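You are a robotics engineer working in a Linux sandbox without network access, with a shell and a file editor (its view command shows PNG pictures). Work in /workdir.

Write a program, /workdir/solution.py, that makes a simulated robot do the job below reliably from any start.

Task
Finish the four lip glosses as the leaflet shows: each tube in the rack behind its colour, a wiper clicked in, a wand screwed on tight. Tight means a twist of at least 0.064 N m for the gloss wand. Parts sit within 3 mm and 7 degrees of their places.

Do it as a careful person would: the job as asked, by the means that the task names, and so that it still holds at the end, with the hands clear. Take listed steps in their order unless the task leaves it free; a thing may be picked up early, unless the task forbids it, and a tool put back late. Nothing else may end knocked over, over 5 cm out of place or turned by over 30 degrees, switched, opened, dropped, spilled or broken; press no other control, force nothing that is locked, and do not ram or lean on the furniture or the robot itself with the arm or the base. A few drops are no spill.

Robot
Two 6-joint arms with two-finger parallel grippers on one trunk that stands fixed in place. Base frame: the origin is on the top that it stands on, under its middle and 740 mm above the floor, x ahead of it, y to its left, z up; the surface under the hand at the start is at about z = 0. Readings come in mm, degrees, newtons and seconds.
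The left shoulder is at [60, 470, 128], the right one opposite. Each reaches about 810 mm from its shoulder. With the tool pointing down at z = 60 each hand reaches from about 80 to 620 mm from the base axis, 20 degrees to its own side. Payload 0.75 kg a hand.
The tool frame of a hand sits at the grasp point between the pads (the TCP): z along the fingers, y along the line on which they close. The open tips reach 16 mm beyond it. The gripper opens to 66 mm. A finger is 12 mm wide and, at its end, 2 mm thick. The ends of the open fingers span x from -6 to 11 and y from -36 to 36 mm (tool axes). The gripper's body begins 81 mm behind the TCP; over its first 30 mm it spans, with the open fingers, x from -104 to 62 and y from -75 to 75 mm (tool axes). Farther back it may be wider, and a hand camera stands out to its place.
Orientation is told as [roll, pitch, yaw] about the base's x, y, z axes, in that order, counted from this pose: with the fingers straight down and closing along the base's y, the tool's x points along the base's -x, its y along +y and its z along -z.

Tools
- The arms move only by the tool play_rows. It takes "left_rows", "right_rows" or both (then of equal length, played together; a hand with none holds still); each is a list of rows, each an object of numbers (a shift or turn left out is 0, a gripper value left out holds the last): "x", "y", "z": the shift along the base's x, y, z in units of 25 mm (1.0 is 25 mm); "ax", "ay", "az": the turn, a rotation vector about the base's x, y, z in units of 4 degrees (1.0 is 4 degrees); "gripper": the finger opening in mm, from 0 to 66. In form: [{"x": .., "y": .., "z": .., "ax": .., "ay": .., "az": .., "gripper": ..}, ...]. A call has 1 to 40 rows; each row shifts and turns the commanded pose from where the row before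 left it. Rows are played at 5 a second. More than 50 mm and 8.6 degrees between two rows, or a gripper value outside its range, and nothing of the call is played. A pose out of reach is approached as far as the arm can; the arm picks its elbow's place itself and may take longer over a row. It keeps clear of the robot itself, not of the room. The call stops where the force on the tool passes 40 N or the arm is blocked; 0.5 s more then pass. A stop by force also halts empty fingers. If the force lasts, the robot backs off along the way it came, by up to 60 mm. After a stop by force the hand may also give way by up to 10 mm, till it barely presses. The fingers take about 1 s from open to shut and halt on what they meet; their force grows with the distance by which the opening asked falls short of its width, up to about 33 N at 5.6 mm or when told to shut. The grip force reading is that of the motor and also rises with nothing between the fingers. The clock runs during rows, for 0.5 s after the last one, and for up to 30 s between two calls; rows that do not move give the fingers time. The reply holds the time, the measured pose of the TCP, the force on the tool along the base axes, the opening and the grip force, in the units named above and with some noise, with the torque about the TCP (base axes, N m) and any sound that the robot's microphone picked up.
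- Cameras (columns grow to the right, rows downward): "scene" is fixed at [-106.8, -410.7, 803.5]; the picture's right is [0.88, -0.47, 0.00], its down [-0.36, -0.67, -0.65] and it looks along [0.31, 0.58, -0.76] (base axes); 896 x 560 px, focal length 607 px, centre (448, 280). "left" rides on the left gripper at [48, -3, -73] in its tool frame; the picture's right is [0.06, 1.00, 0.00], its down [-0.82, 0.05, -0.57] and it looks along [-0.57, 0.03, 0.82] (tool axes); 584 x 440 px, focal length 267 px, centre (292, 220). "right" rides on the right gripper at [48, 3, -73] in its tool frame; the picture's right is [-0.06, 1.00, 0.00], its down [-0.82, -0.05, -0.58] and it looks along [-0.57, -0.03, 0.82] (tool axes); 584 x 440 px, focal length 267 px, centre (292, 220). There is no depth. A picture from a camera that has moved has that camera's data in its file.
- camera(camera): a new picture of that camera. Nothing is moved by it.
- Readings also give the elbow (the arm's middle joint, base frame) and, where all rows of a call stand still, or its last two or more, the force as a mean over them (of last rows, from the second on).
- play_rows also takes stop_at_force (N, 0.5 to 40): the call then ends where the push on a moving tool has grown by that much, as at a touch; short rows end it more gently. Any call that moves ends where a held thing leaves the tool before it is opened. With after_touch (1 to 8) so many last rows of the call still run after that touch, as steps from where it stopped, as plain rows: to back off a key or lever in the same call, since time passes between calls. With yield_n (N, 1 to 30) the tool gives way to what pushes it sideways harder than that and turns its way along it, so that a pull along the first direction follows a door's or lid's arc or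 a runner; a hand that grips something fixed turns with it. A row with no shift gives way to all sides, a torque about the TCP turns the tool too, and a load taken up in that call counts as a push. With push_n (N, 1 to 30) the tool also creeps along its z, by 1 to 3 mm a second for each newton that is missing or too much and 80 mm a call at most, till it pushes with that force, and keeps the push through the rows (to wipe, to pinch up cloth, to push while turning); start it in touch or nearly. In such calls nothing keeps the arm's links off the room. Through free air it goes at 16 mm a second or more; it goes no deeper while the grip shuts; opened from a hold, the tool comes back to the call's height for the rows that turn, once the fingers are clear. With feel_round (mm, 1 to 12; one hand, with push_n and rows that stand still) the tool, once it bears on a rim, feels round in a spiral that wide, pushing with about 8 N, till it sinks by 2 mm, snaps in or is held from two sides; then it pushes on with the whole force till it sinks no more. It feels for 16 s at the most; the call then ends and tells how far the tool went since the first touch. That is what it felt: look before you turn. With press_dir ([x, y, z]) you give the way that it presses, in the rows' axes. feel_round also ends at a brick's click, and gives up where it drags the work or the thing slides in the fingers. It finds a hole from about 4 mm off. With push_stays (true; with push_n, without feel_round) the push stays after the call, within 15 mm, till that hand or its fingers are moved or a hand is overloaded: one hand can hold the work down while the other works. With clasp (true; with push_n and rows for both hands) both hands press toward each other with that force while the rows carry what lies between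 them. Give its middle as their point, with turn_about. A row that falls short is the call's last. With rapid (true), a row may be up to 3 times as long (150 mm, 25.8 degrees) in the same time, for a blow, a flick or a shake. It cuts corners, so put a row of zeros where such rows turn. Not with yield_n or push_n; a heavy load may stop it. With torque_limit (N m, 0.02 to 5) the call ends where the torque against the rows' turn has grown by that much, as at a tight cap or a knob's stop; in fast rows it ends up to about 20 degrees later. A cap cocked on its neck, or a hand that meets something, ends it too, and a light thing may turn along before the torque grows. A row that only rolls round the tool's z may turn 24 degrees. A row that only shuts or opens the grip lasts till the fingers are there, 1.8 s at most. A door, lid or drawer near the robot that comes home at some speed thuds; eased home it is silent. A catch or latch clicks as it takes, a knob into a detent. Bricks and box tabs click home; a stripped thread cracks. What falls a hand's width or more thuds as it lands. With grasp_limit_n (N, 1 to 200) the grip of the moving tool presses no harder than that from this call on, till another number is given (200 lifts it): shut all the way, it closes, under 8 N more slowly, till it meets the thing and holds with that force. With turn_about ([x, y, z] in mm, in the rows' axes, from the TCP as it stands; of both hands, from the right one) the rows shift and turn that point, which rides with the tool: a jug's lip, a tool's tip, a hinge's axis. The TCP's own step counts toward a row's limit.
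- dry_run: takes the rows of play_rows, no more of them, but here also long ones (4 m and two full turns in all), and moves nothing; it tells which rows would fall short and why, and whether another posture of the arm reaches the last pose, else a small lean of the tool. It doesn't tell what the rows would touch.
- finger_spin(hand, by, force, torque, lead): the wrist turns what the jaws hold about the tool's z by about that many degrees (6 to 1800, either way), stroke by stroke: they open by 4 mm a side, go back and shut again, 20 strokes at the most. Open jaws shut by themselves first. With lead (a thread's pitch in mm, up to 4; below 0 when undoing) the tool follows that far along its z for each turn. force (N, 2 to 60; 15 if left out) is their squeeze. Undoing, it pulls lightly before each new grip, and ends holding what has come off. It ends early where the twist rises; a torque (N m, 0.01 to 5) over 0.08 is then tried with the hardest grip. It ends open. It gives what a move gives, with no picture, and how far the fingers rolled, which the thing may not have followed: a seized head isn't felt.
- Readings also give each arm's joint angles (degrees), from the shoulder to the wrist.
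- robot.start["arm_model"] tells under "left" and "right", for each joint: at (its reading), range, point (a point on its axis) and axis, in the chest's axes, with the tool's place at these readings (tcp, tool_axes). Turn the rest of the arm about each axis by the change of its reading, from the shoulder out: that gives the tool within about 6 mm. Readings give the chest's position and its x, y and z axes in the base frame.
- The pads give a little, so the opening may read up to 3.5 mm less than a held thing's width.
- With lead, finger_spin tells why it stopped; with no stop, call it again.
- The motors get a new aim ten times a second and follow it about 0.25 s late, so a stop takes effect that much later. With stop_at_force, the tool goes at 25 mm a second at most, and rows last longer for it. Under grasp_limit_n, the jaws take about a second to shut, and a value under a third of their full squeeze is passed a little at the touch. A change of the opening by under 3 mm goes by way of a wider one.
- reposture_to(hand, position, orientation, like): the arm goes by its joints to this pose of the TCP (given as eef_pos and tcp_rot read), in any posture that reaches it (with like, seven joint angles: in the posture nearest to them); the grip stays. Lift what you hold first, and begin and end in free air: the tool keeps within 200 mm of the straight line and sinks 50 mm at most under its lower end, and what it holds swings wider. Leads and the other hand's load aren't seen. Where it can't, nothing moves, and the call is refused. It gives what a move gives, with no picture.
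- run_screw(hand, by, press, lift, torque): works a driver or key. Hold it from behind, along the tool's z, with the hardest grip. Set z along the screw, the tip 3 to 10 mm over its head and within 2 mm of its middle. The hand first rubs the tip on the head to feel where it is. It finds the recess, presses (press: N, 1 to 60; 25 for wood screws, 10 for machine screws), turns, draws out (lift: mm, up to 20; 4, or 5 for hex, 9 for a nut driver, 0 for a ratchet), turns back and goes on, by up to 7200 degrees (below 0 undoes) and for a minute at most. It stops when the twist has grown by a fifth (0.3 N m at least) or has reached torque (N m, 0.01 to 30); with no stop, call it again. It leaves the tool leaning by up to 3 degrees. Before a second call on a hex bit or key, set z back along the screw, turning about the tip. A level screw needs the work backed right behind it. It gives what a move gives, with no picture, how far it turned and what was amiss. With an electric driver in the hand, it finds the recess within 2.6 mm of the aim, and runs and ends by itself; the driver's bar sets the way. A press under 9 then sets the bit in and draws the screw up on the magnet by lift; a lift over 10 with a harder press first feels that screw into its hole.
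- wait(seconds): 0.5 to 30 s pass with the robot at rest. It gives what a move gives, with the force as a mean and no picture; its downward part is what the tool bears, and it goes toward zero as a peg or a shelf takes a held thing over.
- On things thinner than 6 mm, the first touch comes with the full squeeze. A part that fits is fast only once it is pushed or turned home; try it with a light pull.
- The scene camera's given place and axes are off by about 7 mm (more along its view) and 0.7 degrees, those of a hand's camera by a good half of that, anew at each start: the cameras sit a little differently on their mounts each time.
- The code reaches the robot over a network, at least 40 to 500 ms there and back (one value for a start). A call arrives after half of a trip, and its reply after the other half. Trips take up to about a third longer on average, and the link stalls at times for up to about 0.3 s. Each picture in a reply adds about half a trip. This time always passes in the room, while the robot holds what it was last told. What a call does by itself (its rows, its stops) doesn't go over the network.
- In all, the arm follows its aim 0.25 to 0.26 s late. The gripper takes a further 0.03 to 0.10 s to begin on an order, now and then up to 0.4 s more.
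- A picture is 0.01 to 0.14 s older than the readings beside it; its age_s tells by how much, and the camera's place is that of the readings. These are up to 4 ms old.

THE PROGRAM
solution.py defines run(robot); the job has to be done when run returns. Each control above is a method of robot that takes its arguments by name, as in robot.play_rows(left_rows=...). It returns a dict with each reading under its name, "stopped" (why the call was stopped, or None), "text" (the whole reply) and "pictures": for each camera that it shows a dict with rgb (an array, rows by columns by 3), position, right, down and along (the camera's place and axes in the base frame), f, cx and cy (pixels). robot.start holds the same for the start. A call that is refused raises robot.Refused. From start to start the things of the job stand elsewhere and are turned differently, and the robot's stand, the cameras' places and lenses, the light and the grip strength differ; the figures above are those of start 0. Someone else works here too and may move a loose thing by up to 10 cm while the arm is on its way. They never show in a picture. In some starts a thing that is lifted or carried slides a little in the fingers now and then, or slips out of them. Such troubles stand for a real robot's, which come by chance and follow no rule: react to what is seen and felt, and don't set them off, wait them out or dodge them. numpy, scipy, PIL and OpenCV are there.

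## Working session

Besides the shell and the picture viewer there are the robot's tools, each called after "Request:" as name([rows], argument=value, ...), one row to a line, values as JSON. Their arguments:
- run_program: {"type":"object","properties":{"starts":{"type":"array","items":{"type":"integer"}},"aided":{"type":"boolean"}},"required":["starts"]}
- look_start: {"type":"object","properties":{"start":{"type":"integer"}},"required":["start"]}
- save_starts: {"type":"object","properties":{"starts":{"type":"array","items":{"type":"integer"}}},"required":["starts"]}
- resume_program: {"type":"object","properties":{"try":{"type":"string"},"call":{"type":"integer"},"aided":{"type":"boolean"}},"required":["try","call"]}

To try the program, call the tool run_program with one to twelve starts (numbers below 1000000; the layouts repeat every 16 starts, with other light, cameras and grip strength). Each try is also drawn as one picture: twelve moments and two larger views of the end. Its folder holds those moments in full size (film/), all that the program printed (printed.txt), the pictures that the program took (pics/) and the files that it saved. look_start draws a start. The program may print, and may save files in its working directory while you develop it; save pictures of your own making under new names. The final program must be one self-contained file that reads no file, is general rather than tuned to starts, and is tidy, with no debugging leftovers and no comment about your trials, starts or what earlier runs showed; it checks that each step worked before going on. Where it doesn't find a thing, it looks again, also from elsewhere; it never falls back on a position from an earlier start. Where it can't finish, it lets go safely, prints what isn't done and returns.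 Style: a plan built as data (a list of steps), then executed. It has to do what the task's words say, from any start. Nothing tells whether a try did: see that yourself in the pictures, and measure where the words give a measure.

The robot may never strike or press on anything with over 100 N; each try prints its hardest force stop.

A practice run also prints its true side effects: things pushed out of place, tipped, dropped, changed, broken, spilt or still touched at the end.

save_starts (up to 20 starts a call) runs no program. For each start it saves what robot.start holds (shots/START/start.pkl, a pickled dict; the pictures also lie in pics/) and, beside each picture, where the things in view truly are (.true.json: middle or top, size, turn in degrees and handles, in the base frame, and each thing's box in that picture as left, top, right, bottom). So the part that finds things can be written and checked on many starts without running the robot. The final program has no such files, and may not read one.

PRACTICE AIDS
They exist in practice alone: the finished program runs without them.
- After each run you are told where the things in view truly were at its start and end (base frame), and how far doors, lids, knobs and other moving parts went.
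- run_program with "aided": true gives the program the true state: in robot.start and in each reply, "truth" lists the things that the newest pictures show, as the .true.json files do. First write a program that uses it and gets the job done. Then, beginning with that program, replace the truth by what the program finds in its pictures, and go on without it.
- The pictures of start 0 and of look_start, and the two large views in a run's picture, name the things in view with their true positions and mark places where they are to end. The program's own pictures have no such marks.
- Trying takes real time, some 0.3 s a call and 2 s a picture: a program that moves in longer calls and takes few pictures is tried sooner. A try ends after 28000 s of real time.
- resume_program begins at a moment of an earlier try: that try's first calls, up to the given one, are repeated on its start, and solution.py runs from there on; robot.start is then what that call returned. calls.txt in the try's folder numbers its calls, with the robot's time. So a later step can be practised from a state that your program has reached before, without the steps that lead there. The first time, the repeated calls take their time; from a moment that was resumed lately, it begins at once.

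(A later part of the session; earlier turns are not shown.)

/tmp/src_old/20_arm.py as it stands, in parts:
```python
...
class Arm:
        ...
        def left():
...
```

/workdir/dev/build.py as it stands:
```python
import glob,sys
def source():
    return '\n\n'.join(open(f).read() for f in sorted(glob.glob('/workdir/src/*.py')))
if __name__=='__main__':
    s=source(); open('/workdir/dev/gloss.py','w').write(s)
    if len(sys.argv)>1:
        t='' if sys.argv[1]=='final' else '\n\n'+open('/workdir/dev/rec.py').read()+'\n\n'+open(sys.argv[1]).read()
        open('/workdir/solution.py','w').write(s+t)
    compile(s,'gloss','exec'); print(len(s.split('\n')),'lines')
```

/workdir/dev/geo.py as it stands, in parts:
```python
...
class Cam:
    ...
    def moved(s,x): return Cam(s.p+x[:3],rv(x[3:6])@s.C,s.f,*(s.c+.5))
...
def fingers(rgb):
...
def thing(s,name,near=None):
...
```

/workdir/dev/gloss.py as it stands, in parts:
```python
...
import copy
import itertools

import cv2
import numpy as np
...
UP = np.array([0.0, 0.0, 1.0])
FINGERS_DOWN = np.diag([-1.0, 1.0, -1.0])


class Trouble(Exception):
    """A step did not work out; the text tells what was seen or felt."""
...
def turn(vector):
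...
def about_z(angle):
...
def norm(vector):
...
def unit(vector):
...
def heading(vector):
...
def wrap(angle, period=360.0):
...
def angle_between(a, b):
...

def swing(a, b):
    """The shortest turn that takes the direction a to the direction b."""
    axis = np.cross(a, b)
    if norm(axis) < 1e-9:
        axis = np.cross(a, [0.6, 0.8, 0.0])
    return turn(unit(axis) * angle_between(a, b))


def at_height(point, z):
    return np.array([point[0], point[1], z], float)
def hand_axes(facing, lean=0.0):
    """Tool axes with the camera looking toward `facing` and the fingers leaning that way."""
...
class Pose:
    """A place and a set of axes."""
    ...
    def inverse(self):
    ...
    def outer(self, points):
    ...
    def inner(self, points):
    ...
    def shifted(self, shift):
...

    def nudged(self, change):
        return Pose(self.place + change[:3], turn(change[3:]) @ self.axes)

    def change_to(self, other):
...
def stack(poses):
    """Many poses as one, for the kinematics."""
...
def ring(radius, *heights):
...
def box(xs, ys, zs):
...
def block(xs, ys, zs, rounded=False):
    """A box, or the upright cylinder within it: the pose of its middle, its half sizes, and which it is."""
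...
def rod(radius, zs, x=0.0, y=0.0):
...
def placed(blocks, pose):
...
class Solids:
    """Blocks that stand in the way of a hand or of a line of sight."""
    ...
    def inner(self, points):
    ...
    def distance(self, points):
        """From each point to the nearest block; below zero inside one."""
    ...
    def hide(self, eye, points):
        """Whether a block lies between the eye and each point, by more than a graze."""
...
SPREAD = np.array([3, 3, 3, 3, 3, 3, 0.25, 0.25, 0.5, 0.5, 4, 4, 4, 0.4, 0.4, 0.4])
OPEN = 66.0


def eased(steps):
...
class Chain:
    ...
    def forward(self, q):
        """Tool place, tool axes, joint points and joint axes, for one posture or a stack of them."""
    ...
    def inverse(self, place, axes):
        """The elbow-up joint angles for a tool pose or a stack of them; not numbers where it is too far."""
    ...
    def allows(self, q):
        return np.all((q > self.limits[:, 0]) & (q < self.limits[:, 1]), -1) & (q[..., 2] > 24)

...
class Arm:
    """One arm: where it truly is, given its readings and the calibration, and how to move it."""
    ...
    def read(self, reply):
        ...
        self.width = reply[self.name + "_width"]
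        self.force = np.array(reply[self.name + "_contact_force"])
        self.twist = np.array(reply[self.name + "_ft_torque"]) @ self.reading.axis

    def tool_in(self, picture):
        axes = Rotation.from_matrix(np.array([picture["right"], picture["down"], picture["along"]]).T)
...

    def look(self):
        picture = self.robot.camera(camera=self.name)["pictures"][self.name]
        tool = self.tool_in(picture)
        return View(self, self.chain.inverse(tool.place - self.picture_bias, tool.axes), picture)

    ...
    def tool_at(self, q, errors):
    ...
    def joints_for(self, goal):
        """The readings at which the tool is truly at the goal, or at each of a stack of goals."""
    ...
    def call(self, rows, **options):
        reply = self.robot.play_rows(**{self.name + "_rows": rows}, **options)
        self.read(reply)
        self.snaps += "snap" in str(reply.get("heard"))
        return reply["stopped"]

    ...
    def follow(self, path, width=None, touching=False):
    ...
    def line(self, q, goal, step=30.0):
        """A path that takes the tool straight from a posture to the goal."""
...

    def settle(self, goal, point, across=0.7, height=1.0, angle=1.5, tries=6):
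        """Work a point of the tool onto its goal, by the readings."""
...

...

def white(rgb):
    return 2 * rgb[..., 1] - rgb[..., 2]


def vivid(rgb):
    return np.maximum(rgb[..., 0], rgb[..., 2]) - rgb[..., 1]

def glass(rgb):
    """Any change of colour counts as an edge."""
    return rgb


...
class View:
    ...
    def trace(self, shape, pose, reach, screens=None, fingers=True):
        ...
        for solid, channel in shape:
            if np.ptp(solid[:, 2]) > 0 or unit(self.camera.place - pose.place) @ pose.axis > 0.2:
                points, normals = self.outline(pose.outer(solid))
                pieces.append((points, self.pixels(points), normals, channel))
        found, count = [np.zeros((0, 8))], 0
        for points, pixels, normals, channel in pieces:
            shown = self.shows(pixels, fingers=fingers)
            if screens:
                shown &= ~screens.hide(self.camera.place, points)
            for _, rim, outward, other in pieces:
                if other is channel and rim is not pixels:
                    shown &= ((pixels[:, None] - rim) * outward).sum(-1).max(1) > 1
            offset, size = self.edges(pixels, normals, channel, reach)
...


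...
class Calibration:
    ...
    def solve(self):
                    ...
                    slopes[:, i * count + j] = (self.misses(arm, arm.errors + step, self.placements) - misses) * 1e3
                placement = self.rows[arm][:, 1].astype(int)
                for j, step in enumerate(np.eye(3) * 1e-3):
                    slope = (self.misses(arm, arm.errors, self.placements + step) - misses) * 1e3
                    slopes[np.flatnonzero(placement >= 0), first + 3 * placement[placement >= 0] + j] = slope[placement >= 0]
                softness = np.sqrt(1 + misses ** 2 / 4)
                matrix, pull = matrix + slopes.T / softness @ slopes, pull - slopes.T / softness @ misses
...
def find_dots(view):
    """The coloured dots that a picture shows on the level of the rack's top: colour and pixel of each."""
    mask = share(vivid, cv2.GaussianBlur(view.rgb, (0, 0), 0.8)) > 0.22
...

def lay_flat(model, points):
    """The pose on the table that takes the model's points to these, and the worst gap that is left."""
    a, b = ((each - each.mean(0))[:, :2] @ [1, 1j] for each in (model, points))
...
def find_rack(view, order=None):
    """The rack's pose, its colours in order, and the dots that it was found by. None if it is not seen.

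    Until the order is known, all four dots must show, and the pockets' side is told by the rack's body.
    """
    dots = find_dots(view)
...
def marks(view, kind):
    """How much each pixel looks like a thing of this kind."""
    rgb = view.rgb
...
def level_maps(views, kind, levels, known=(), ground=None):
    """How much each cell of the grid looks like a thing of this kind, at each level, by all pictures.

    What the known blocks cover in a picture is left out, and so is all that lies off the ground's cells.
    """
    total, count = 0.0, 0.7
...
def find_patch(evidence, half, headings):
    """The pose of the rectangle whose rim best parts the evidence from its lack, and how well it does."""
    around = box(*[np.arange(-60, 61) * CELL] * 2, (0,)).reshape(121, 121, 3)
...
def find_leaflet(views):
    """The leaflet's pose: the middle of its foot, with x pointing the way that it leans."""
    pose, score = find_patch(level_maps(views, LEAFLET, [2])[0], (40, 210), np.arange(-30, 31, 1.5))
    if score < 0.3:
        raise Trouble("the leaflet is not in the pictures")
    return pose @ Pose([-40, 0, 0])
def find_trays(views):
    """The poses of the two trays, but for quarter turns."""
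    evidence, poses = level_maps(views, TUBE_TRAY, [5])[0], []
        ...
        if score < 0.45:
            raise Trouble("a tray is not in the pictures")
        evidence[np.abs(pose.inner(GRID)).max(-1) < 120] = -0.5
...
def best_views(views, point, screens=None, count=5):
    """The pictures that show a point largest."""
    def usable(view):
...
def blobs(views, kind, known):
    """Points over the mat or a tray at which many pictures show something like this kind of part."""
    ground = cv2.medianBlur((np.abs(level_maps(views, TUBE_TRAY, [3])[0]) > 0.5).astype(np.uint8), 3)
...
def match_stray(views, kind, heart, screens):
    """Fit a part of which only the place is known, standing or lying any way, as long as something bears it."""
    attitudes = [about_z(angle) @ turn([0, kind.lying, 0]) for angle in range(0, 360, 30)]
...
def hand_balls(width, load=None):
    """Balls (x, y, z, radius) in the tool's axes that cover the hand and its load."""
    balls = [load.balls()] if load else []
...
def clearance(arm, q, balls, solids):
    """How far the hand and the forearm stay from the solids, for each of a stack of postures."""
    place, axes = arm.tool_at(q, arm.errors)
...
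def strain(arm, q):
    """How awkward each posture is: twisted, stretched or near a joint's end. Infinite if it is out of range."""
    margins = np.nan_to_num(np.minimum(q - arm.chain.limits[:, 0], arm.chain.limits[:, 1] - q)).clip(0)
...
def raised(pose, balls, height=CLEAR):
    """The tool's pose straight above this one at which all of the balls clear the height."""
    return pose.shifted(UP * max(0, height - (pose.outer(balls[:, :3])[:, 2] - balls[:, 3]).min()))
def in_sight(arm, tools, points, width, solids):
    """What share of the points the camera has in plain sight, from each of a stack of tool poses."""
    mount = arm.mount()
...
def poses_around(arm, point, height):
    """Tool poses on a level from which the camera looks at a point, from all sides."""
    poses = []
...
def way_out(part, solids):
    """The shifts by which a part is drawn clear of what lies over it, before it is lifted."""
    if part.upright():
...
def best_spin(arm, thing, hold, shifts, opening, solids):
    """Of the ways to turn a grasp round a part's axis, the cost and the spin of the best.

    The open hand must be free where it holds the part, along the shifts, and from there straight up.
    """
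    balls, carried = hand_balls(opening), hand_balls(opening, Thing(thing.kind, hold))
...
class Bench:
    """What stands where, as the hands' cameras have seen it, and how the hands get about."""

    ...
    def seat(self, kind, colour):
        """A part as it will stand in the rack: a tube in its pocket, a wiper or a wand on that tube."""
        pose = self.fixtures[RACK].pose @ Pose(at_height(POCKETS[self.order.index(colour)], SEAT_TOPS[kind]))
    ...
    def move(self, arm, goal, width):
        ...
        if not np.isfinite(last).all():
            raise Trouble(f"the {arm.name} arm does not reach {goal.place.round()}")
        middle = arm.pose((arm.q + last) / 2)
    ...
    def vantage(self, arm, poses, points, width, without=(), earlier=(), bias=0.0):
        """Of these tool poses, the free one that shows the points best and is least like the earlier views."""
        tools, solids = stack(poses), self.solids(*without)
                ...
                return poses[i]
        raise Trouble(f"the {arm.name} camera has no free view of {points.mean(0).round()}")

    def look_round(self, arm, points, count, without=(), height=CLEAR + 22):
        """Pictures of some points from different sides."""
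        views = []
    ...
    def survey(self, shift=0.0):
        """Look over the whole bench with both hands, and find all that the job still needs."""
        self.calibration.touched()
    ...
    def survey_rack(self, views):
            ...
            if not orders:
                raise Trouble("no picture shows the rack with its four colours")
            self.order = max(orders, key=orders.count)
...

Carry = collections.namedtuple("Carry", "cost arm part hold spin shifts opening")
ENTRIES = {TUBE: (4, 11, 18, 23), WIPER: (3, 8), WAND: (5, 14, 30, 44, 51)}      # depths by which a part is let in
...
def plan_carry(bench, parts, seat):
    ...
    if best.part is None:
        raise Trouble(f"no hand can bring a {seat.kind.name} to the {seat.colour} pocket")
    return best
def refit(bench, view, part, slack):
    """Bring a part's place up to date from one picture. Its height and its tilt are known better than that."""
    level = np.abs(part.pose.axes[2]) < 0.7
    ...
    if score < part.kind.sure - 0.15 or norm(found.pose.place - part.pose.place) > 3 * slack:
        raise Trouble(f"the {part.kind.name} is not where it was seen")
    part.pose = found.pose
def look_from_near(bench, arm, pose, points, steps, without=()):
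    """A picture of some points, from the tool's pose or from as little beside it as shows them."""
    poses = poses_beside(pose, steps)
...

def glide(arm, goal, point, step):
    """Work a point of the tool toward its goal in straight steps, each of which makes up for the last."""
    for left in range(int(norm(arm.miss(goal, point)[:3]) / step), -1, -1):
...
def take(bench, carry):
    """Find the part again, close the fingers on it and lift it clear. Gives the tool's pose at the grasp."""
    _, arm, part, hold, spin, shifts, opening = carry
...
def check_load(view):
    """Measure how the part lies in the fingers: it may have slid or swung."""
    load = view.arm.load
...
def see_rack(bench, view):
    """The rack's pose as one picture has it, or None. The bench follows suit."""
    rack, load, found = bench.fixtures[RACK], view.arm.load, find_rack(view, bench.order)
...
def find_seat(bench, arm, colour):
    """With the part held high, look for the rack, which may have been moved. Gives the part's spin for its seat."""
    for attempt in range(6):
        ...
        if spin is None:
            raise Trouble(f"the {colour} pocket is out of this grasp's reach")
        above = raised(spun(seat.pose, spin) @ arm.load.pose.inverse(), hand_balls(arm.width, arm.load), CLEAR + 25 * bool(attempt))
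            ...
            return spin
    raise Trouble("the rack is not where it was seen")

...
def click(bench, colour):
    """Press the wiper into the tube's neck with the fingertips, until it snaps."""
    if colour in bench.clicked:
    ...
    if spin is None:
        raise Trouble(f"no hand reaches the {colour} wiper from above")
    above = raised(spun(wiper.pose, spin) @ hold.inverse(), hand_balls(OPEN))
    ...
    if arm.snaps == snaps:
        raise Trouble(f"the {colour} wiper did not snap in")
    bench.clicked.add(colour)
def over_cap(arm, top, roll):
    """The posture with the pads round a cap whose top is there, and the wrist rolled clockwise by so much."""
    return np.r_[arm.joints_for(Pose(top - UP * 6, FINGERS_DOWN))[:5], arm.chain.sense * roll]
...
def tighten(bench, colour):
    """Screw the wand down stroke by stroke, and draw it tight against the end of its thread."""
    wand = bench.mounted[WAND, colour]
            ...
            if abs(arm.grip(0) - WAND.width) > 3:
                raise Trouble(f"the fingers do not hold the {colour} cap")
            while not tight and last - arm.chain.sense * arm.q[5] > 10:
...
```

```bash
cd /workdir; cp -r src dev/src_018; cp dev/gloss.py dev/gloss018.py
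python - <<'E'
import re
def sub(f,a,b):
    s=open('src/'+f).read(); assert s.count(a)==1,(f,a,s.count(a)); open('src/'+f,'w').write(s.replace(a,b))
# arm
sub('20_arm.py','''        picture = self.robot.camera(camera=self.name)["pictures"][self.name]
        tool = self.tool_in(picture)
''','''        picture = self.hear(self.robot.camera(camera=self.name))["pictures"][self.name]
        tool = self.tool_in(picture)
''')
sub('20_arm.py','''    def tool_in(self, picture):''','''    def hear(self, reply):
        self.snaps += "snap" in str(reply.get("heard"))
        return reply

    def tool_in(self, picture):''')
sub('20_arm.py','''        reply = self.robot.play_rows(**{self.name + "_rows": rows}, **options)
        self.read(reply)
        self.snaps += "snap" in str(reply.get("heard"))
''','''        reply = self.hear(self.robot.play_rows(**{self.name + "_rows": rows}, **options))
        self.read(reply)
''')
sub('20_arm.py','angle=1.5, tries=6','angle=1.5, tries=8')
sub('20_arm.py','''        self.force = np.array(reply[self.name + "_contact_force"])
        self.twist = np.array(reply[self.name + "_ft_torque"]) @ self.reading.axis
''','')
# view
sub('30_view.py','''def white(rgb):
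    return 2 * rgb[..., 1] - rgb[..., 2]


''','')
sub('30_view.py','''def glass(rgb):
    """Any change of colour counts as an edge."""''','''def any_colour(rgb):
    """Every change of colour counts as an edge."""''')
sub('30_view.py','''            if np.ptp(solid[:, 2]) > 0 or unit(self.camera.place - pose.place) @ pose.axis > 0.2:
                points, normals = self.outline(pose.outer(solid))
                pieces.append((points, self.pixels(points), normals, channel))
        found, count = [np.zeros((0, 8))], 0
        for points, pixels, normals, channel in pieces:
''','''            thick = np.ptp(solid[:, 2]) > 0
            if thick or unit(self.camera.place - pose.place) @ pose.axis > 0.2:
                points, normals = self.outline(pose.outer(solid))
                pieces.append((points, self.pixels(points), normals, channel, thick))
        found, count = [np.zeros((0, 8))], 0
        for points, pixels, normals, channel, thick in pieces:
''')
sub('30_view.py','''            for _, rim, outward, other in pieces:
                if other is channel and rim is not pixels:
''','''            for _, rim, outward, _, covers in pieces:
                if thick and covers and rim is not pixels:
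''')
sub('40_calibration.py','''                    slopes[np.flatnonzero(placement >= 0), first + 3 * placement[placement >= 0] + j] = slope[placement >= 0]
''','''                    slopes[resting, first + 3 * placement[resting] + j] = slope[resting]
''')
sub('40_calibration.py','''                placement = self.rows[arm][:, 1].astype(int)
''','''                placement = self.rows[arm][:, 1].astype(int)
                resting = np.flatnonzero(placement >= 0)
''')
E
cat > src/45_things.py <<'E'
# ---------------------------------------------------------------- the things of the job

COLOURS = {"pink": (1, 0.6, 0.8), "orange": (1, 0.58, 0.32), "red": (1, 0.24, 0.3), "purple": (0.8, 0.38, 1)}
TUBE_HUES = {"pink": -19, "orange": 12, "red": -1, "purple": -77}
WORK_RADIUS = 580.0
RACK_TOP = 27.0
RACK_BODY = (-103.7, 103.7), (-30.75, 30.75), (0, RACK_TOP)
DOTS = box((-78, -26, 26, 78), (-18.2,), (RACK_TOP,))
DOT = ring(7.8, 0)
POCKETS = DOTS + [0, 27, 0]
NESTS, PEGS, HOLES = (box((-81, -27, 27, 81), (y,), (z,)) for y, z in ((45, 64), (-55, 27), (-20, 91)))
TRAY_FLOOR = block((-120, 120), (-120, 120), (0, 5))
TRAY_SHAPE = [(box((-120, 120), (-120, 120), (0, 7)), not_green)]


class Kind:
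    """What a kind of thing looks like and what room it takes. A part's origin is the middle of its top."""

    def __init__(self, name, shape, blocks, **facts):
        self.name, self.shape, self.blocks = name, shape, blocks
        self.__dict__.update(facts)


class Thing:
    def __init__(self, kind, pose, colour=None):
        self.kind, self.pose, self.colour = kind, pose, colour
        self.stray = False      # not simply in a slot of its tray
        self.fast = False       # clicked in or screwed tight

    def blocks(self):
        return placed(self.kind.blocks, self.pose)

    def heart(self):
        return self.pose.outer([0, 0, -self.kind.heart])

    def tip(self):
        return self.pose.outer([0, 0, -self.kind.length])

    def landmarks(self):
        """Points that a good picture of a part shows."""
        return self.pose.outer(ring(self.kind.width / 3, *np.linspace(0, -0.5 * self.kind.length, 3))[::8])

    def balls(self):
        """Balls (x, y, z, radius) that stand for a part's bulk."""
        balls = []
        for middle, half, _ in self.blocks():
            radius = min(half)
            sides = [np.linspace(-spare, spare, int(2 * spare / max(radius, 3)) + 2) for spare in half - radius]
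            points = np.unique(box(*sides), axis=0)
            points = points[norm(points[:, :2]) < half[0] - radius + 0.5]
            balls.append(np.c_[middle.outer(points), np.full(len(points), radius)])
        return np.vstack(balls)


RACK = Kind("rack", [(solid, any_colour) for solid in [*DOTS[:, None] + DOT, box(*RACK_BODY)]], [block(*RACK_BODY)])
TUBE_TRAY = Kind("tube tray", TRAY_SHAPE,
                 [TRAY_FLOOR, block((-104, 104), (28, 62), (0, 11.7)), block((-100, 100), (-62, -48), (0, 14.7))]
                 + [rod(2.5, (14, 22), x, y) for x, y, _ in PEGS])
WAND_TRAY = Kind("wand tray", TRAY_SHAPE,
                 [TRAY_FLOOR, block((-108, 108), (-37, -3), (50, 55))]
                 + [block((x - 2, x + 2), (-37, -3), (0, 50)) for x in (-106, 106)])
LEAFLET = Kind("leaflet", [], placed([block((-5, 60), (-215, 215), (0, 295))], Pose([0, 0, 0], turn([0, 24, 0]))))

# heart: depth of the piece that stands out in pictures; sure: share of its outline that a true match shows;
# lying: its tilt, and the height of its top's middle, when it lies on its side;
# depths: where the pads can take it; pad: which point of them does; squeeze: in N; spins: the grasps round its axis;
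# top: its height in the rack; entry: the depths by which it is let into its seat; capture: how far off it goes in.
TUBE = Kind("tube",
            [(ring(8, 0), light), (ring(5.35, 0), dark), (box((-8.3, 8.3), (-8.3, 8.3), (-17.5, -55)), vivid)],
            [rod(8, (-12, 0)), block((-11, 11), (-11, 11), (-59, -12))],
            length=59, width=22, heart=36, sure=0.4, lying=(90, 11),
            depths=(23, 40), pad=(3, 0, 11), squeeze=200, spins=range(0, 360, 90),
            top=64, entry=(4, 11, 18, 23), capture=1.4)
WIPER = Kind("wiper",
             [(ring(7.47, 0, -3), any_colour), (np.vstack([ring(5.65, -3, -9.5), ring(4.3, -12)]), any_colour),
              (ring(5.5, 0), dark)],
             [rod(7.4, (-3, 0)), rod(5, (-12, -3))],
             length=12, width=14.8, heart=2, sure=0.6, lying=(76, 8),
             depths=(1.5, 7), pad=(3.5, 0, 13.2), squeeze=18, spins=range(0, 360, 15),
             top=68.5, entry=(3, 5.5, 8), capture=1.7)
WAND = Kind("wand",
            [(ring(11.3, -1.3, -36), any_colour), (ring(1.8, -37, -78), any_colour)],
            [rod(11.3, (-36, 0)), rod(2, (-78, -36))],
            length=78, width=22.6, heart=18, sure=0.5, lying=(90, 11.3),
            depths=(19, 30), pad=(3, 0, 11), squeeze=200, spins=range(0, 360, 15),
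            top=96, entry=(5, 14, 30, 44, 51), capture=2.6)
SLOTS = {TUBE: (TUBE_TRAY, NESTS), WIPER: (TUBE_TRAY, PEGS), WAND: (WAND_TRAY, HOLES)}
E
cat > src/50_find.py <<'E'
# ---------------------------------------------------------------- finding things

CELL = 4.0
GRID = box(np.arange(20, 620, CELL), np.arange(-600, 600, CELL), (0,)).reshape(150, 300, 3)


def dot_colour(view, middle):
    """The name of the colour that a picture shows round a point, or None."""
    rgb = np.median(view.sample(view.pixels(middle + DOT / 2)), 0)
    gaps = norm(np.array(list(COLOURS.values())) - rgb / (rgb.max() + 1e-6))
    return list(COLOURS)[gaps.argmin()] if gaps.min() < 0.3 else None


def find_dots(view):
    """The coloured dots that a picture shows on the level of the rack's top: colour and pixel of each."""
    mask = share(vivid, cv2.GaussianBlur(view.rgb, (0, 0), 0.8)) > 0.22
    dots = []
    for contour in cv2.findContours(mask.astype(np.uint8), cv2.RETR_LIST, cv2.CHAIN_APPROX_NONE)[0]:
        pixels = contour[:, 0].astype(float)
        points = view.hit(pixels, RACK_TOP)
        radii = norm(points - points.mean(0))
        if len(pixels) < 14 or not 5.5 < radii.mean() < 11 or radii.std() > 0.16 * radii.mean():
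            continue
        if norm(points.mean(0)) > WORK_RADIUS or view.shows(pixels, 1).mean() < 0.85:
            continue
        pose, score = fit([view], [(DOT, any_colour)], Pose(points.mean(0)), [2, 2, 15, 0, 0, 0], (3, 2))
        if score > 0.55 and dot_colour(view, pose.place):
            dots.append((dot_colour(view, pose.place), view.pixels(pose.place)))
    return dots


def lay_flat(model, points):
    """The pose on the table that takes the model's points to these, and the worst gap that is left."""
    a, b = ((each - each.mean(0))[:, :2] @ [1, 1j] for each in (model, points))
    axes = about_z(np.degrees(np.angle(np.vdot(a, b))))
    pose = Pose(at_height(points.mean(0) - axes @ model.mean(0), 0), axes)
    return pose, norm(pose.outer(model) - points).max()


def find_rack(view, order=None):
    """The rack's pose, its colours in order, and the dots that it was found by. None if it is not seen.

    Until the order is known, all four dots must show, and the pockets' side is told by the rack's body.
    """
    dots = find_dots(view)
    for count in (4, 3, 2) if order else (4,):
        best = None
        for chosen in itertools.combinations(dots, count):
            names, pixels = [name for name, _ in chosen], np.array([pixel for _, pixel in chosen])
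            if len(set(names)) < count:
                continue
            points = view.hit(pixels, RACK_TOP)
            along = np.argsort(norm(points - points[norm(points - points[0]).argmax()]))
            for colours in [order] if order else [[names[i] for i in way] for way in (along, along[::-1])]:
                model = DOTS[[colours.index(name) for name in names]]
                pose, gap = lay_flat(model, points)
                body = view.pixels(pose.outer(box(np.linspace(-100, 100, 21), (-28, 0, 26), (RACK_TOP,))))
                bare = share(green, view.sample(body))[view.shows(body)] > 0.05
                if gap < 3 + 0.07 * np.ptp(model[:, 0]) and len(bare) and bare.mean() < 0.4:
                    if best is None or bare.mean() + gap / 50 < best[0]:
                        best = bare.mean() + gap / 50, pose, colours, model, pixels
        if best:
            return best[1:]
    return None


def marks(view, kind):
    """How much each pixel looks like a thing of this kind."""
    rgb = view.rgb
    if kind is WIPER:
        rims = cv2.morphologyEx(rgb.min(-1), cv2.MORPH_TOPHAT, np.ones((9, 9)))
        return np.clip((rims - 20) / 20, 0, 2.5)
    if kind is TUBE:
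        return np.clip(share(vivid, rgb) * 12 - 2, 0, 1)
    if kind is WAND:
        return np.clip(share(copper, rgb) * 12 - 1.6, 0, 1)
    if kind is LEAFLET:
        return 1.0 * (light(rgb) > 115) * (np.abs(share(green, rgb)) < 0.045) - (share(green, rgb) > 0.06)
    return np.clip(share(not_green, rgb) / 0.06, -1, 1)


def level_maps(views, kind, levels, known=(), ground=None):
    """How much each cell of the grid looks like a thing of this kind, at each level, by all pictures.

    What the known blocks cover in a picture is left out, and so is all that lies off the ground's cells.
    """
    total, count = 0.0, 0.7
    for view in views:
        free = np.pad(1 - view.hidden[7:-7, 7:-7], 7).astype(np.float32)
        for middle, half, _ in known:
            free *= 1 - view.silhouette(middle.outer(box(*np.outer(half + 1.5, [-1, 1]))))
        if ground is not None:
            pixels = np.indices(free.shape[::-1]).T
            free *= view.sample((view.hit(pixels, 0) - GRID[0, 0])[..., 1::-1] / CELL, ground)
        image = cv2.GaussianBlur(np.dstack([marks(view, kind).astype(np.float32) * free, free]), (0, 0), 3)
        steep = unit(GRID - view.camera.place)[..., 2] < -0.5
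        seen = view.sample(np.array([view.pixels(GRID + [0, 0, z]) for z in levels]), image)
        total, count = total + steep * seen[..., 0], count + steep * seen[..., 1]
    return total / count


def find_patch(evidence, half, headings):
    """The pose of the rectangle whose rim best parts the evidence from its lack, and how well it does."""
    around = box(*[np.arange(-60, 61) * CELL] * 2, (0,)).reshape(121, 121, 3)
    best = (None, -np.inf)
    for angle in headings:
        beyond = (np.abs(around @ about_z(angle))[..., :2] - half).max(-1)
        kernel = np.clip(-beyond / CELL, -1, 1) * (np.abs(beyond) < 24)
        agreement = cv2.filter2D(evidence, -1, kernel / np.abs(kernel).sum(), borderType=cv2.BORDER_CONSTANT)
        if agreement.max() > best[1]:
            best = Pose(GRID.reshape(-1, 3)[agreement.argmax()], about_z(angle)), agreement.max()
    return best


def find_leaflet(views):
    """The leaflet's pose: the middle of its foot, with x pointing the way that it leans."""
    pose, score = find_patch(level_maps(views, LEAFLET, [2])[0], (40, 210), np.arange(-30, 31, 1.5))
    if score < 0.3:
        raise Trouble("the leaflet is not in the pictures")
    return pose @ Pose([-40, 0, 0])


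def find_trays(views):
    """The poses of the two trays, but for quarter turns."""
    evidence, poses = level_maps(views, TUBE_TRAY, [5])[0], []
    for _ in range(2):
        pose, score = find_patch(evidence, (120, 120), range(0, 90, 3))
        if score < 0.45:
            raise Trouble("a tray is not in the pictures")
        evidence[np.abs(pose.inner(GRID)).max(-1) < 120] = -0.5
        poses.append(fit(best_views(views, pose.place), TRAY_SHAPE, pose, [6, 6, 0, 0, 0, 3], (8, 5, 3))[0])
    return poses


def find_bare_spots(views):
    """Points round which the mat is bare."""
    evidence = cv2.blur(level_maps(views, TUBE_TRAY, [0])[0], (21, 21))
    return GRID[::10, ::10][evidence[::10, ::10] < -0.5]


def best_views(views, point, count=5):
    """The pictures that show a point largest."""
    showing = [view for view in views if view.shows(view.pixels(point + ring(8, 0)), 5).mean() > 0.8]
    return sorted(showing, key=lambda view: norm(view.camera.place - point))[:count]


def blobs(views, kind, known):
    """Points over the mat or a tray at which many pictures show something like this kind of part."""
    ground = cv2.medianBlur((np.abs(level_maps(views, TUBE_TRAY, [3])[0]) > 0.5).astype(np.uint8), 3)
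    ground = cv2.morphologyEx(ground, cv2.MORPH_CLOSE, np.ones((21, 21)))
    levels = np.arange(8, 98, 6) if kind is not WIPER else np.r_[7:38:5, 57:73:5]
    votes = level_maps(views, kind, levels, known, ground) * ground
    points = GRID + np.multiply.outer(levels, UP)[:, None, None]
    points, votes = points[votes > 0.2], votes[votes > 0.2]
    free = (Solids(known).distance(points) > 1) & (norm(points) < WORK_RADIUS)
    points, votes, found = points[free], votes[free], []
    while len(points) and len(found) < 6:
        gaps = norm(points - points[votes.argmax()])
        found.append(np.average(points[gaps < 16], 0, np.maximum(votes[gaps < 16] - 0.8 * votes.max(), 0)))
        points, votes = points[gaps > 24], votes[gaps > 24]
    return found


def inner_colours(views, part):
    inside = part.heart() + np.outer(np.linspace(-12, 12, 9), part.pose.axis)
    return np.vstack([view.sample(view.pixels(inside)) for view in views])


def tube_hue(views, tube):
    rgb = inner_colours(views, tube)
    r, g, b = np.median(rgb[share(vivid, rgb) >= np.percentile(share(vivid, rgb), 60)], 0)
    return np.degrees(np.arctan2(0.87 * (g - b), r - (g + b) / 2))


def near_guesses(pose, slack):
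    return [pose.shifted(shift) for shift in box(*[(-slack, 0, slack)] * 2, (0,))]


def match(views, kind, guesses, spread, screens, reaches=(8, 5, 3, 2)):
    """Fit a part from each of some guesses. Gives the best, and how well its edges agree."""
    if not views:
        return Thing(kind, guesses[0]), 0.0
    pose, score = max((fit(views, kind.shape, guess, spread, reaches, screens) for guess in guesses), key=last)
    return Thing(kind, pose), score


def recognise(views, kind, guess, spread, screens, reaches):
    """Fit a part that may not be there at all: its colour has to agree as well."""
    part, score = match(views, kind, [guess], spread, screens, reaches)
    if views and kind is not WIPER:
        rgb = inner_colours(views, part)
        score *= min(1, 1.6 * np.mean((share(vivid if kind is TUBE else copper, rgb) > 0.14) | (rgb.min(-1) > 190)))
    return part, score


def match_slot(views, kind, pose, screens):
    return recognise(best_views(views, pose.place), kind, pose, [2.5, 2.5, 1, 0, 0, 0], screens, (6, 4, 2))


def lying_axes(kind):
    return [about_z(angle) @ turn([0, kind.lying[0], 0]) for angle in range(0, 360, 30)]


def match_stray(views, kind, heart, screens):
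    """Fit a part of which only the place is known, standing or lying any way, as long as something bears it."""
    views = best_views(views, heart)
    attitudes = lying_axes(kind) + [about_z(angle) for angle in ((0, 30, 60) if kind is TUBE else (0,))]
    spread = [4, 4, 4, 12, 12, 12 if kind is TUBE else 0]

    def attempt(guess, count, reaches):
        part, score = recognise(views[:count], kind, guess, spread, screens, reaches)
        balls = part.balls()
        gaps = screens.distance(balls[:, :3]) - balls[:, 3]
        floating, sunk = gaps.min() - 3, -gaps[norm(balls[:, :3] - part.heart()) < kind.width].min() - 2.5
        score /= 1 + (max(floating, 0) / 8) ** 2 + (max(sunk, 0) / 5) ** 2
        return part, score * (0.85 if part.pose.axis[2] < -0.5 else 1)

    rough = [attempt(Pose(heart + kind.heart * axes[:, 2], axes), 4, (7, 4)) for axes in attitudes + [FINGERS_DOWN]]
    fine = max((attempt(part.pose, 5, (5, 3, 2)) for part, _ in sorted(rough, key=last)[-5:]), key=last)[0]
    slides = [fine.pose @ Pose(UP * kind.length * step) for step in (-0.18, -0.09, 0, 0.09, 0.18)]
    return max((attempt(slid, 5, (5, 3, 2)) for slid in slides), key=last)
E
python - <<'E'
def sub(f,a,b):
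    s=open('/workdir/src/'+f).read(); assert s.count(a)==1,(f,a,s.count(a)); open('/workdir/src/'+f,'w').write(s.replace(a,b))
sub('10_base.py','import itertools\n','import itertools\nimport operator\n')
sub('10_base.py','FINGERS_DOWN = np.diag([-1.0, 1.0, -1.0])\n','FINGERS_DOWN = np.diag([-1.0, 1.0, -1.0])\nby_cost, by_score = operator.itemgetter(0), operator.itemgetter(-1)\n')
s=open('/workdir/src/50_find.py').read().replace('key=last','key=by_score'); open('/workdir/src/50_find.py','w').write(s)
sub('10_base.py','''def swing(a, b):
    """The shortest turn that takes the direction a to the direction b."""
    axis = np.cross(a, b)
    if norm(axis) < 1e-9:
        axis = np.cross(a, [0.6, 0.8, 0.0])
    return turn(unit(axis) * angle_between(a, b))


''','')
sub('10_base.py','''    def nudged(self, change):''','''    def spun(self, angle):
        return Pose(self.place, self.axes @ about_z(angle))

    def nudged(self, change):''')
E
```

```text
(no output)
```

```bash
cd /workdir
cat > src/60_room.py <<'E'
# ---------------------------------------------------------------- room for the hands

CLEAR = 112.0      # between jobs, a hand and its load stay above this height
TABLE = block((-400, 1200), (-900, 900), (-100, 0))
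TRUNK = [rod(28, (0, 600)), rod(55, (0, 50))]
TRUNK += [rod(radius, (0, top), 60, y) for radius, top in ((110, 25), (65, 110)) for y in (-470, 470)]
HAND_BODY = [((-45, 20), (-72, 72), (-78, -50)), ((-100, 58), (-71, 71), (-136, -85)),
             ((30, 68), (-20, 20), (-96, -66))]


def hand_balls(width, load=None):
    """Balls (x, y, z, radius) in the tool's axes that cover the hand and its load."""
    balls = [load.balls()] if load else []
    for back, side in itertools.product((0, 4, 8, 13, 19, 26, 34, 43, 54, 66), (1, -1)):
        corners = finger(width, side, back)[4:]
        points = np.vstack([corners, (corners[0::2] + corners[1::2]) / 2])
        balls.append(np.c_[points, np.full(6, 0.3 + 0.04 * back)])
    for spans in HAND_BODY:
        points = box(*(np.linspace(low, high, int((high - low) / 26) + 2) for low, high in spans))
        points = points[np.any((points == np.min(spans, 1)) | (points == np.max(spans, 1)), 1)]
        balls.append(np.c_[points, np.full(len(points), 8)])
    return np.vstack(balls)


def clearance(arm, q, balls, solids):
    """How far the hand and the forearm stay from the solids, for each of a stack of postures."""
    place, axes = arm.tool_at(q, arm.errors)
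    points = place[..., None, :] + balls[:, :3] @ np.swapaxes(axes, -1, -2)
    elbow, _, wrist, flange = np.moveaxis(arm.chain.forward(q)[2][..., 2:, :], -2, 0)
    limb = np.stack([(wrist + flange) / 2] + [wrist + part * (elbow - wrist) for part in (0, 0.2, 0.4)], -2)
    gaps = np.minimum((solids.distance(points) - balls[:, 3]).min(-1), solids.distance(limb).min(-1) - 45)
    return np.nan_to_num(gaps, nan=-np.inf)


def strain(arm, q):
    """How awkward each posture is: twisted, stretched or near a joint's end. Infinite if it is out of range."""
    margins = np.nan_to_num(np.minimum(q - arm.chain.limits[:, 0], arm.chain.limits[:, 1] - q)).clip(0)
    cost = np.abs(q[..., 3]) / 70 + np.abs(q[..., 5]) / 300 + 3 * np.exp(-margins / 7).sum(-1)
    return np.where(arm.chain.allows(q), cost + 8 * np.exp((STRETCHED - q[..., 2]) / 16), np.inf)


def raised(pose, balls, height=CLEAR):
    """The tool's pose straight above this one at which all of the balls clear the height."""
    return pose.shifted(UP * max(0, height - (pose.outer(balls[:, :3])[:, 2] - balls[:, 3]).min()))


def rise(arm, least=0.0, step=30.0):
    """Take a hand straight up until it and its load are clear, as far as the arm reaches."""
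    goal = raised(arm.pose().shifted(UP * least), hand_balls(arm.width, arm.load))
    path = arm.line(arm.q, goal, step)
    path = path[path[:, 2] > STRETCHED - 2]
    if len(path) and goal.place[2] > arm.pose().place[2] + 8:
        arm.follow(path)


def glide(arm, goal, point, step):
    """Work a point of the tool toward its goal in straight steps, each of which makes up for the last."""
    for left in range(int(norm(arm.miss(goal, point)[:3]) / step), -1, -1):
        way = goal.place - arm.pose().place
        arm.go(goal.shifted(-UP * way[2] * left / (left + 1)), step / 2)
    arm.settle(goal, point)


def in_sight(arm, tools, points, width, solids):
    """What share of the points the camera has in plain sight, from each of a stack of tool poses."""
    mount = arm.mount()
    local = (points - tools.place[:, None]) @ tools.axes
    seen, rays = mount.inner(local), local - mount.place
    shown = np.all(np.abs(seen[..., :2]) < seen[..., 2:] * [1.0, 0.75], -1)
    at_tips = mount.place + rays * (16 - mount.place[2]) / np.maximum(rays[..., 2:], 1)
    shown &= (at_tips[..., 0] > 11) | (np.abs(at_tips[..., 1]) < width / 2 - 2)
    if arm.load:
        shown &= ~Solids(arm.load.blocks()).hide(mount.place, local)
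    eyes = tools.place + tools.axes @ mount.place
    return (shown & ~solids.hide(eyes[:, None], points + 0 * eyes[:, None])).mean(-1)


def poses_around(arm, point, height):
    """Tool poses on a level from which the camera looks at a point, from all sides."""
    poses = []
    for facing, lean in itertools.product(range(0, 360, 30), (-20, -5, 10, 25)):
        axes = hand_axes(facing, lean)
        eye, ray = axes @ arm.mount().place, axes @ turn([0, -12, 0]) @ UP
        poses.append(Pose(point + ray * (height + eye[2] - point[2]) / ray[2] - eye, axes))
    return poses


def poses_beside(pose, step):
    """Tool poses that are shifted by some steps from this one, on the level."""
    across, steps = about_z(heading(pose.axes[:, 1])), np.arange(-3, 4) * step
    return [pose.shifted(across @ shift) for shift in box(steps, steps, (0,))]


def way_out(part, solids):
    """The shifts by which a part is drawn clear of what lies over it, before it is lifted."""
    balls, ways = part.balls(), []
    for draw in (0, 15, 30, 45, 60) if abs(part.pose.axis[2]) < 0.85 else (0,):
        shifts = [0 * UP, 4 * UP, 4 * UP + draw * unit(part.pose.axis * [1, 1, 0])] if draw else [0 * UP]
        path = np.vstack([np.linspace(a, b, 25) for a, b in zip(shifts, shifts[1:] + [shifts[-1] + 75 * UP])])
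        gaps = (solids.distance(balls[:, :3] + path[:, None]) - balls[:, 3]).min(-1)
        ways.append((shifts, min(gaps.min() - min(gaps[0], 0), 0) + 0.2 * min(gaps[-18:].min(), 6) - draw / 100))
    return max(ways, key=by_score)[0]


def hold_of(kind, lean, depth):
    """A part's pose in the tool's axes when the fingers take it at this lean to its axis, so far below its top."""
    axes = hand_axes(0, lean)
    return Pose(-depth * UP - axes @ kind.pad, axes).inverse()


def best_spin(arm, part, hold, shifts, opening, solids):
    """Of the ways to turn a grasp round a part's axis, the cost and the spin of the best.

    The open hand must be free where it holds the part, along the shifts, and from there straight up.
    """
    tools = {spin: part.pose.spun(spin) @ hold.inverse() for spin in part.kind.spins}
    tools = {spin: tool for spin, tool in tools.items() if tool.axis[2] < -0.2}
    if not tools:
        return np.inf, None
    balls, carried = hand_balls(opening), hand_balls(opening, Thing(part.kind, hold))
    shifts = shifts + [shifts[-1] + UP * height for height in (8, 20, 40)]
    ways = [[*map(tool.shifted, shifts), raised(tool.shifted(shifts[-1]), carried)] for tool in tools.values()]
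    q = arm.joints_for(stack(sum(ways, []))).reshape(len(ways), -1, 6)
    costs = strain(arm, q)
    costs = (costs[:, 0] + costs.max(1)) / 2 + np.where(np.ptp(q, axis=1).max(1) < 70, 0, np.inf)
    for i in np.flatnonzero(np.isfinite(costs)):
        gap = clearance(arm, q[i], balls, solids).min()
        costs[i] += 16 / (gap + 2) if gap > 0 else 8 + 8 * gap ** 2 - 4 * gap if gap > -2.5 else np.inf
    return costs.min(), list(tools)[costs.argmin()] if np.isfinite(costs.min()) else None
E
cat > src/70_bench.py <<'E'
# ---------------------------------------------------------------- the bench

PARK = (240, 440, 280)
SURVEY = [(260, 370, -90), (340, 320, -90), (360, 170, 45), (300, 170, 90), (250, 60, 0), (280, 120, -90),
          (260, 270, 0), (180, 270, -90)]      # the left hand's x, y and facing; the right one mirrors them


class Bench:
    """What stands where, as the hands' cameras have seen it, and how the hands get about."""

    def __init__(self, robot):
        self.arms = [Arm(robot, "left"), Arm(robot, "right")]
        self.calibration = Calibration(self.arms)
        self.parked = set()
        self.known = False      # whether what follows can be trusted
        self.order = None       # the colours of the rack's dots
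        self.fixtures = {}      # by kind: rack, trays, leaflet
        self.loose = []         # parts that are still to be used
        self.mounted = {}       # by kind and colour: parts in the rack
        self.bare = None        # free spots of the mat
        self.presses = collections.Counter()      # by colour: how often its wiper was pressed home
        self.turned = collections.Counter()       # by colour: how far its wand has been screwed

    def parts(self):
        return [*self.loose, *self.mounted.values()]

    def blocks(self, *without):
        things = [*self.fixtures.values(), *self.parts()]
        return [each for thing in things if thing not in without for each in thing.blocks()]

    def solids(self, *without):
        return Solids([TABLE, *TRUNK, *self.blocks(*without)])

    def slots(self, kind):
        tray, slots = SLOTS[kind]
        return [self.fixtures[tray].pose @ Pose(slot) for slot in slots]

    def seat(self, kind, colour):
        """A part as it will stand in the rack: a tube in its pocket, a wiper or a wand on that tube."""
        pocket = POCKETS[self.order.index(colour)]
        return Thing(kind, self.fixtures[RACK].pose @ Pose(at_height(pocket, kind.top)), colour)

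    def column(self, colour):
        return [part for part in self.mounted.values() if part.colour == colour]

    def dots(self):
        return self.fixtures[RACK].pose.outer(DOTS)

    def set_rack(self, pose):
        rack = self.fixtures.setdefault(RACK, Thing(RACK, pose))
        for part in self.mounted.values():
            part.pose = pose @ rack.pose.inverse() @ part.pose
        rack.pose = pose

    # ------------------------------------------------------------ getting about

    def travel(self, arm, goal, width=None):
        """Take a hand to the goal, with the other one parked."""
        for other in self.arms:
            if other is not arm:
                self.park(other)
        self.parked.discard(arm)
        self.move(arm, goal, None if arm.load else width)

    def park(self, arm):
        if arm not in self.parked:
            self.move(arm, Pose(np.multiply(PARK, [1, arm.side, 1]), hand_axes(0)), OPEN)
            self.parked.add(arm)

    def move(self, arm, goal, width):
        """Go straight to a goal that is near and free to reach; else up, across and down."""
        balls, solids = hand_balls(max(arm.width, width or 0), arm.load), self.solids()
        path = arm.line(arm.q, goal, 20)
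        short = len(path) < 12 and arm.chain.allows(path).all() and np.abs(path - arm.q).max() < 70
        if not short or clearance(arm, path, balls, solids).min() < 8:
            rise(arm)
            heights = np.linspace(raised(goal, balls).place[2] - goal.place[2], 0, 9)
            above = arm.joints_for(stack([goal.shifted(UP * height) for height in heights]))
            above = above[above[:, 2] > STRETCHED - 2]
            if not len(above):
                raise Trouble(f"the {arm.name} arm does not reach {goal.place.round()}")
            path = way_across(arm, above[0], balls, solids)
            if heights[0] > 1:
                path = np.vstack([path, above[0], above[0], arm.line(above[0], goal, 20)])
        arm.follow(path, width)

    def vantage(self, arm, poses, points, width, bias, without=(), earlier=()):
        """Of these tool poses, the free one that shows the points best and is least like the earlier views."""
        tools = stack(poses)
        q = arm.joints_for(tools)
        costs = strain(arm, q) / 2 + bias + 8 * (1 - in_sight(arm, tools, points, width, self.solids(*without)))
        rays = unit(tools.place + tools.axes @ arm.mount().place - points.mean(0))
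        for view in earlier:
            apart = norm(rays - unit(view.camera.place - points.mean(0)))
            costs += np.nan_to_num(4 * np.exp(-apart / 0.35) + 2 * np.exp(-np.abs(q[:, 5] - view.q[5]) / 50))
        balls, solids = hand_balls(width, arm.load), self.solids()
        order = np.argsort(costs)[:np.isfinite(costs).sum()]
        return next((poses[i] for i in order if clearance(arm, q[i], balls, solids) > 8), None)

    def look_round(self, arm, points, count, height=CLEAR + 22):
        """Pictures of some points from different sides."""
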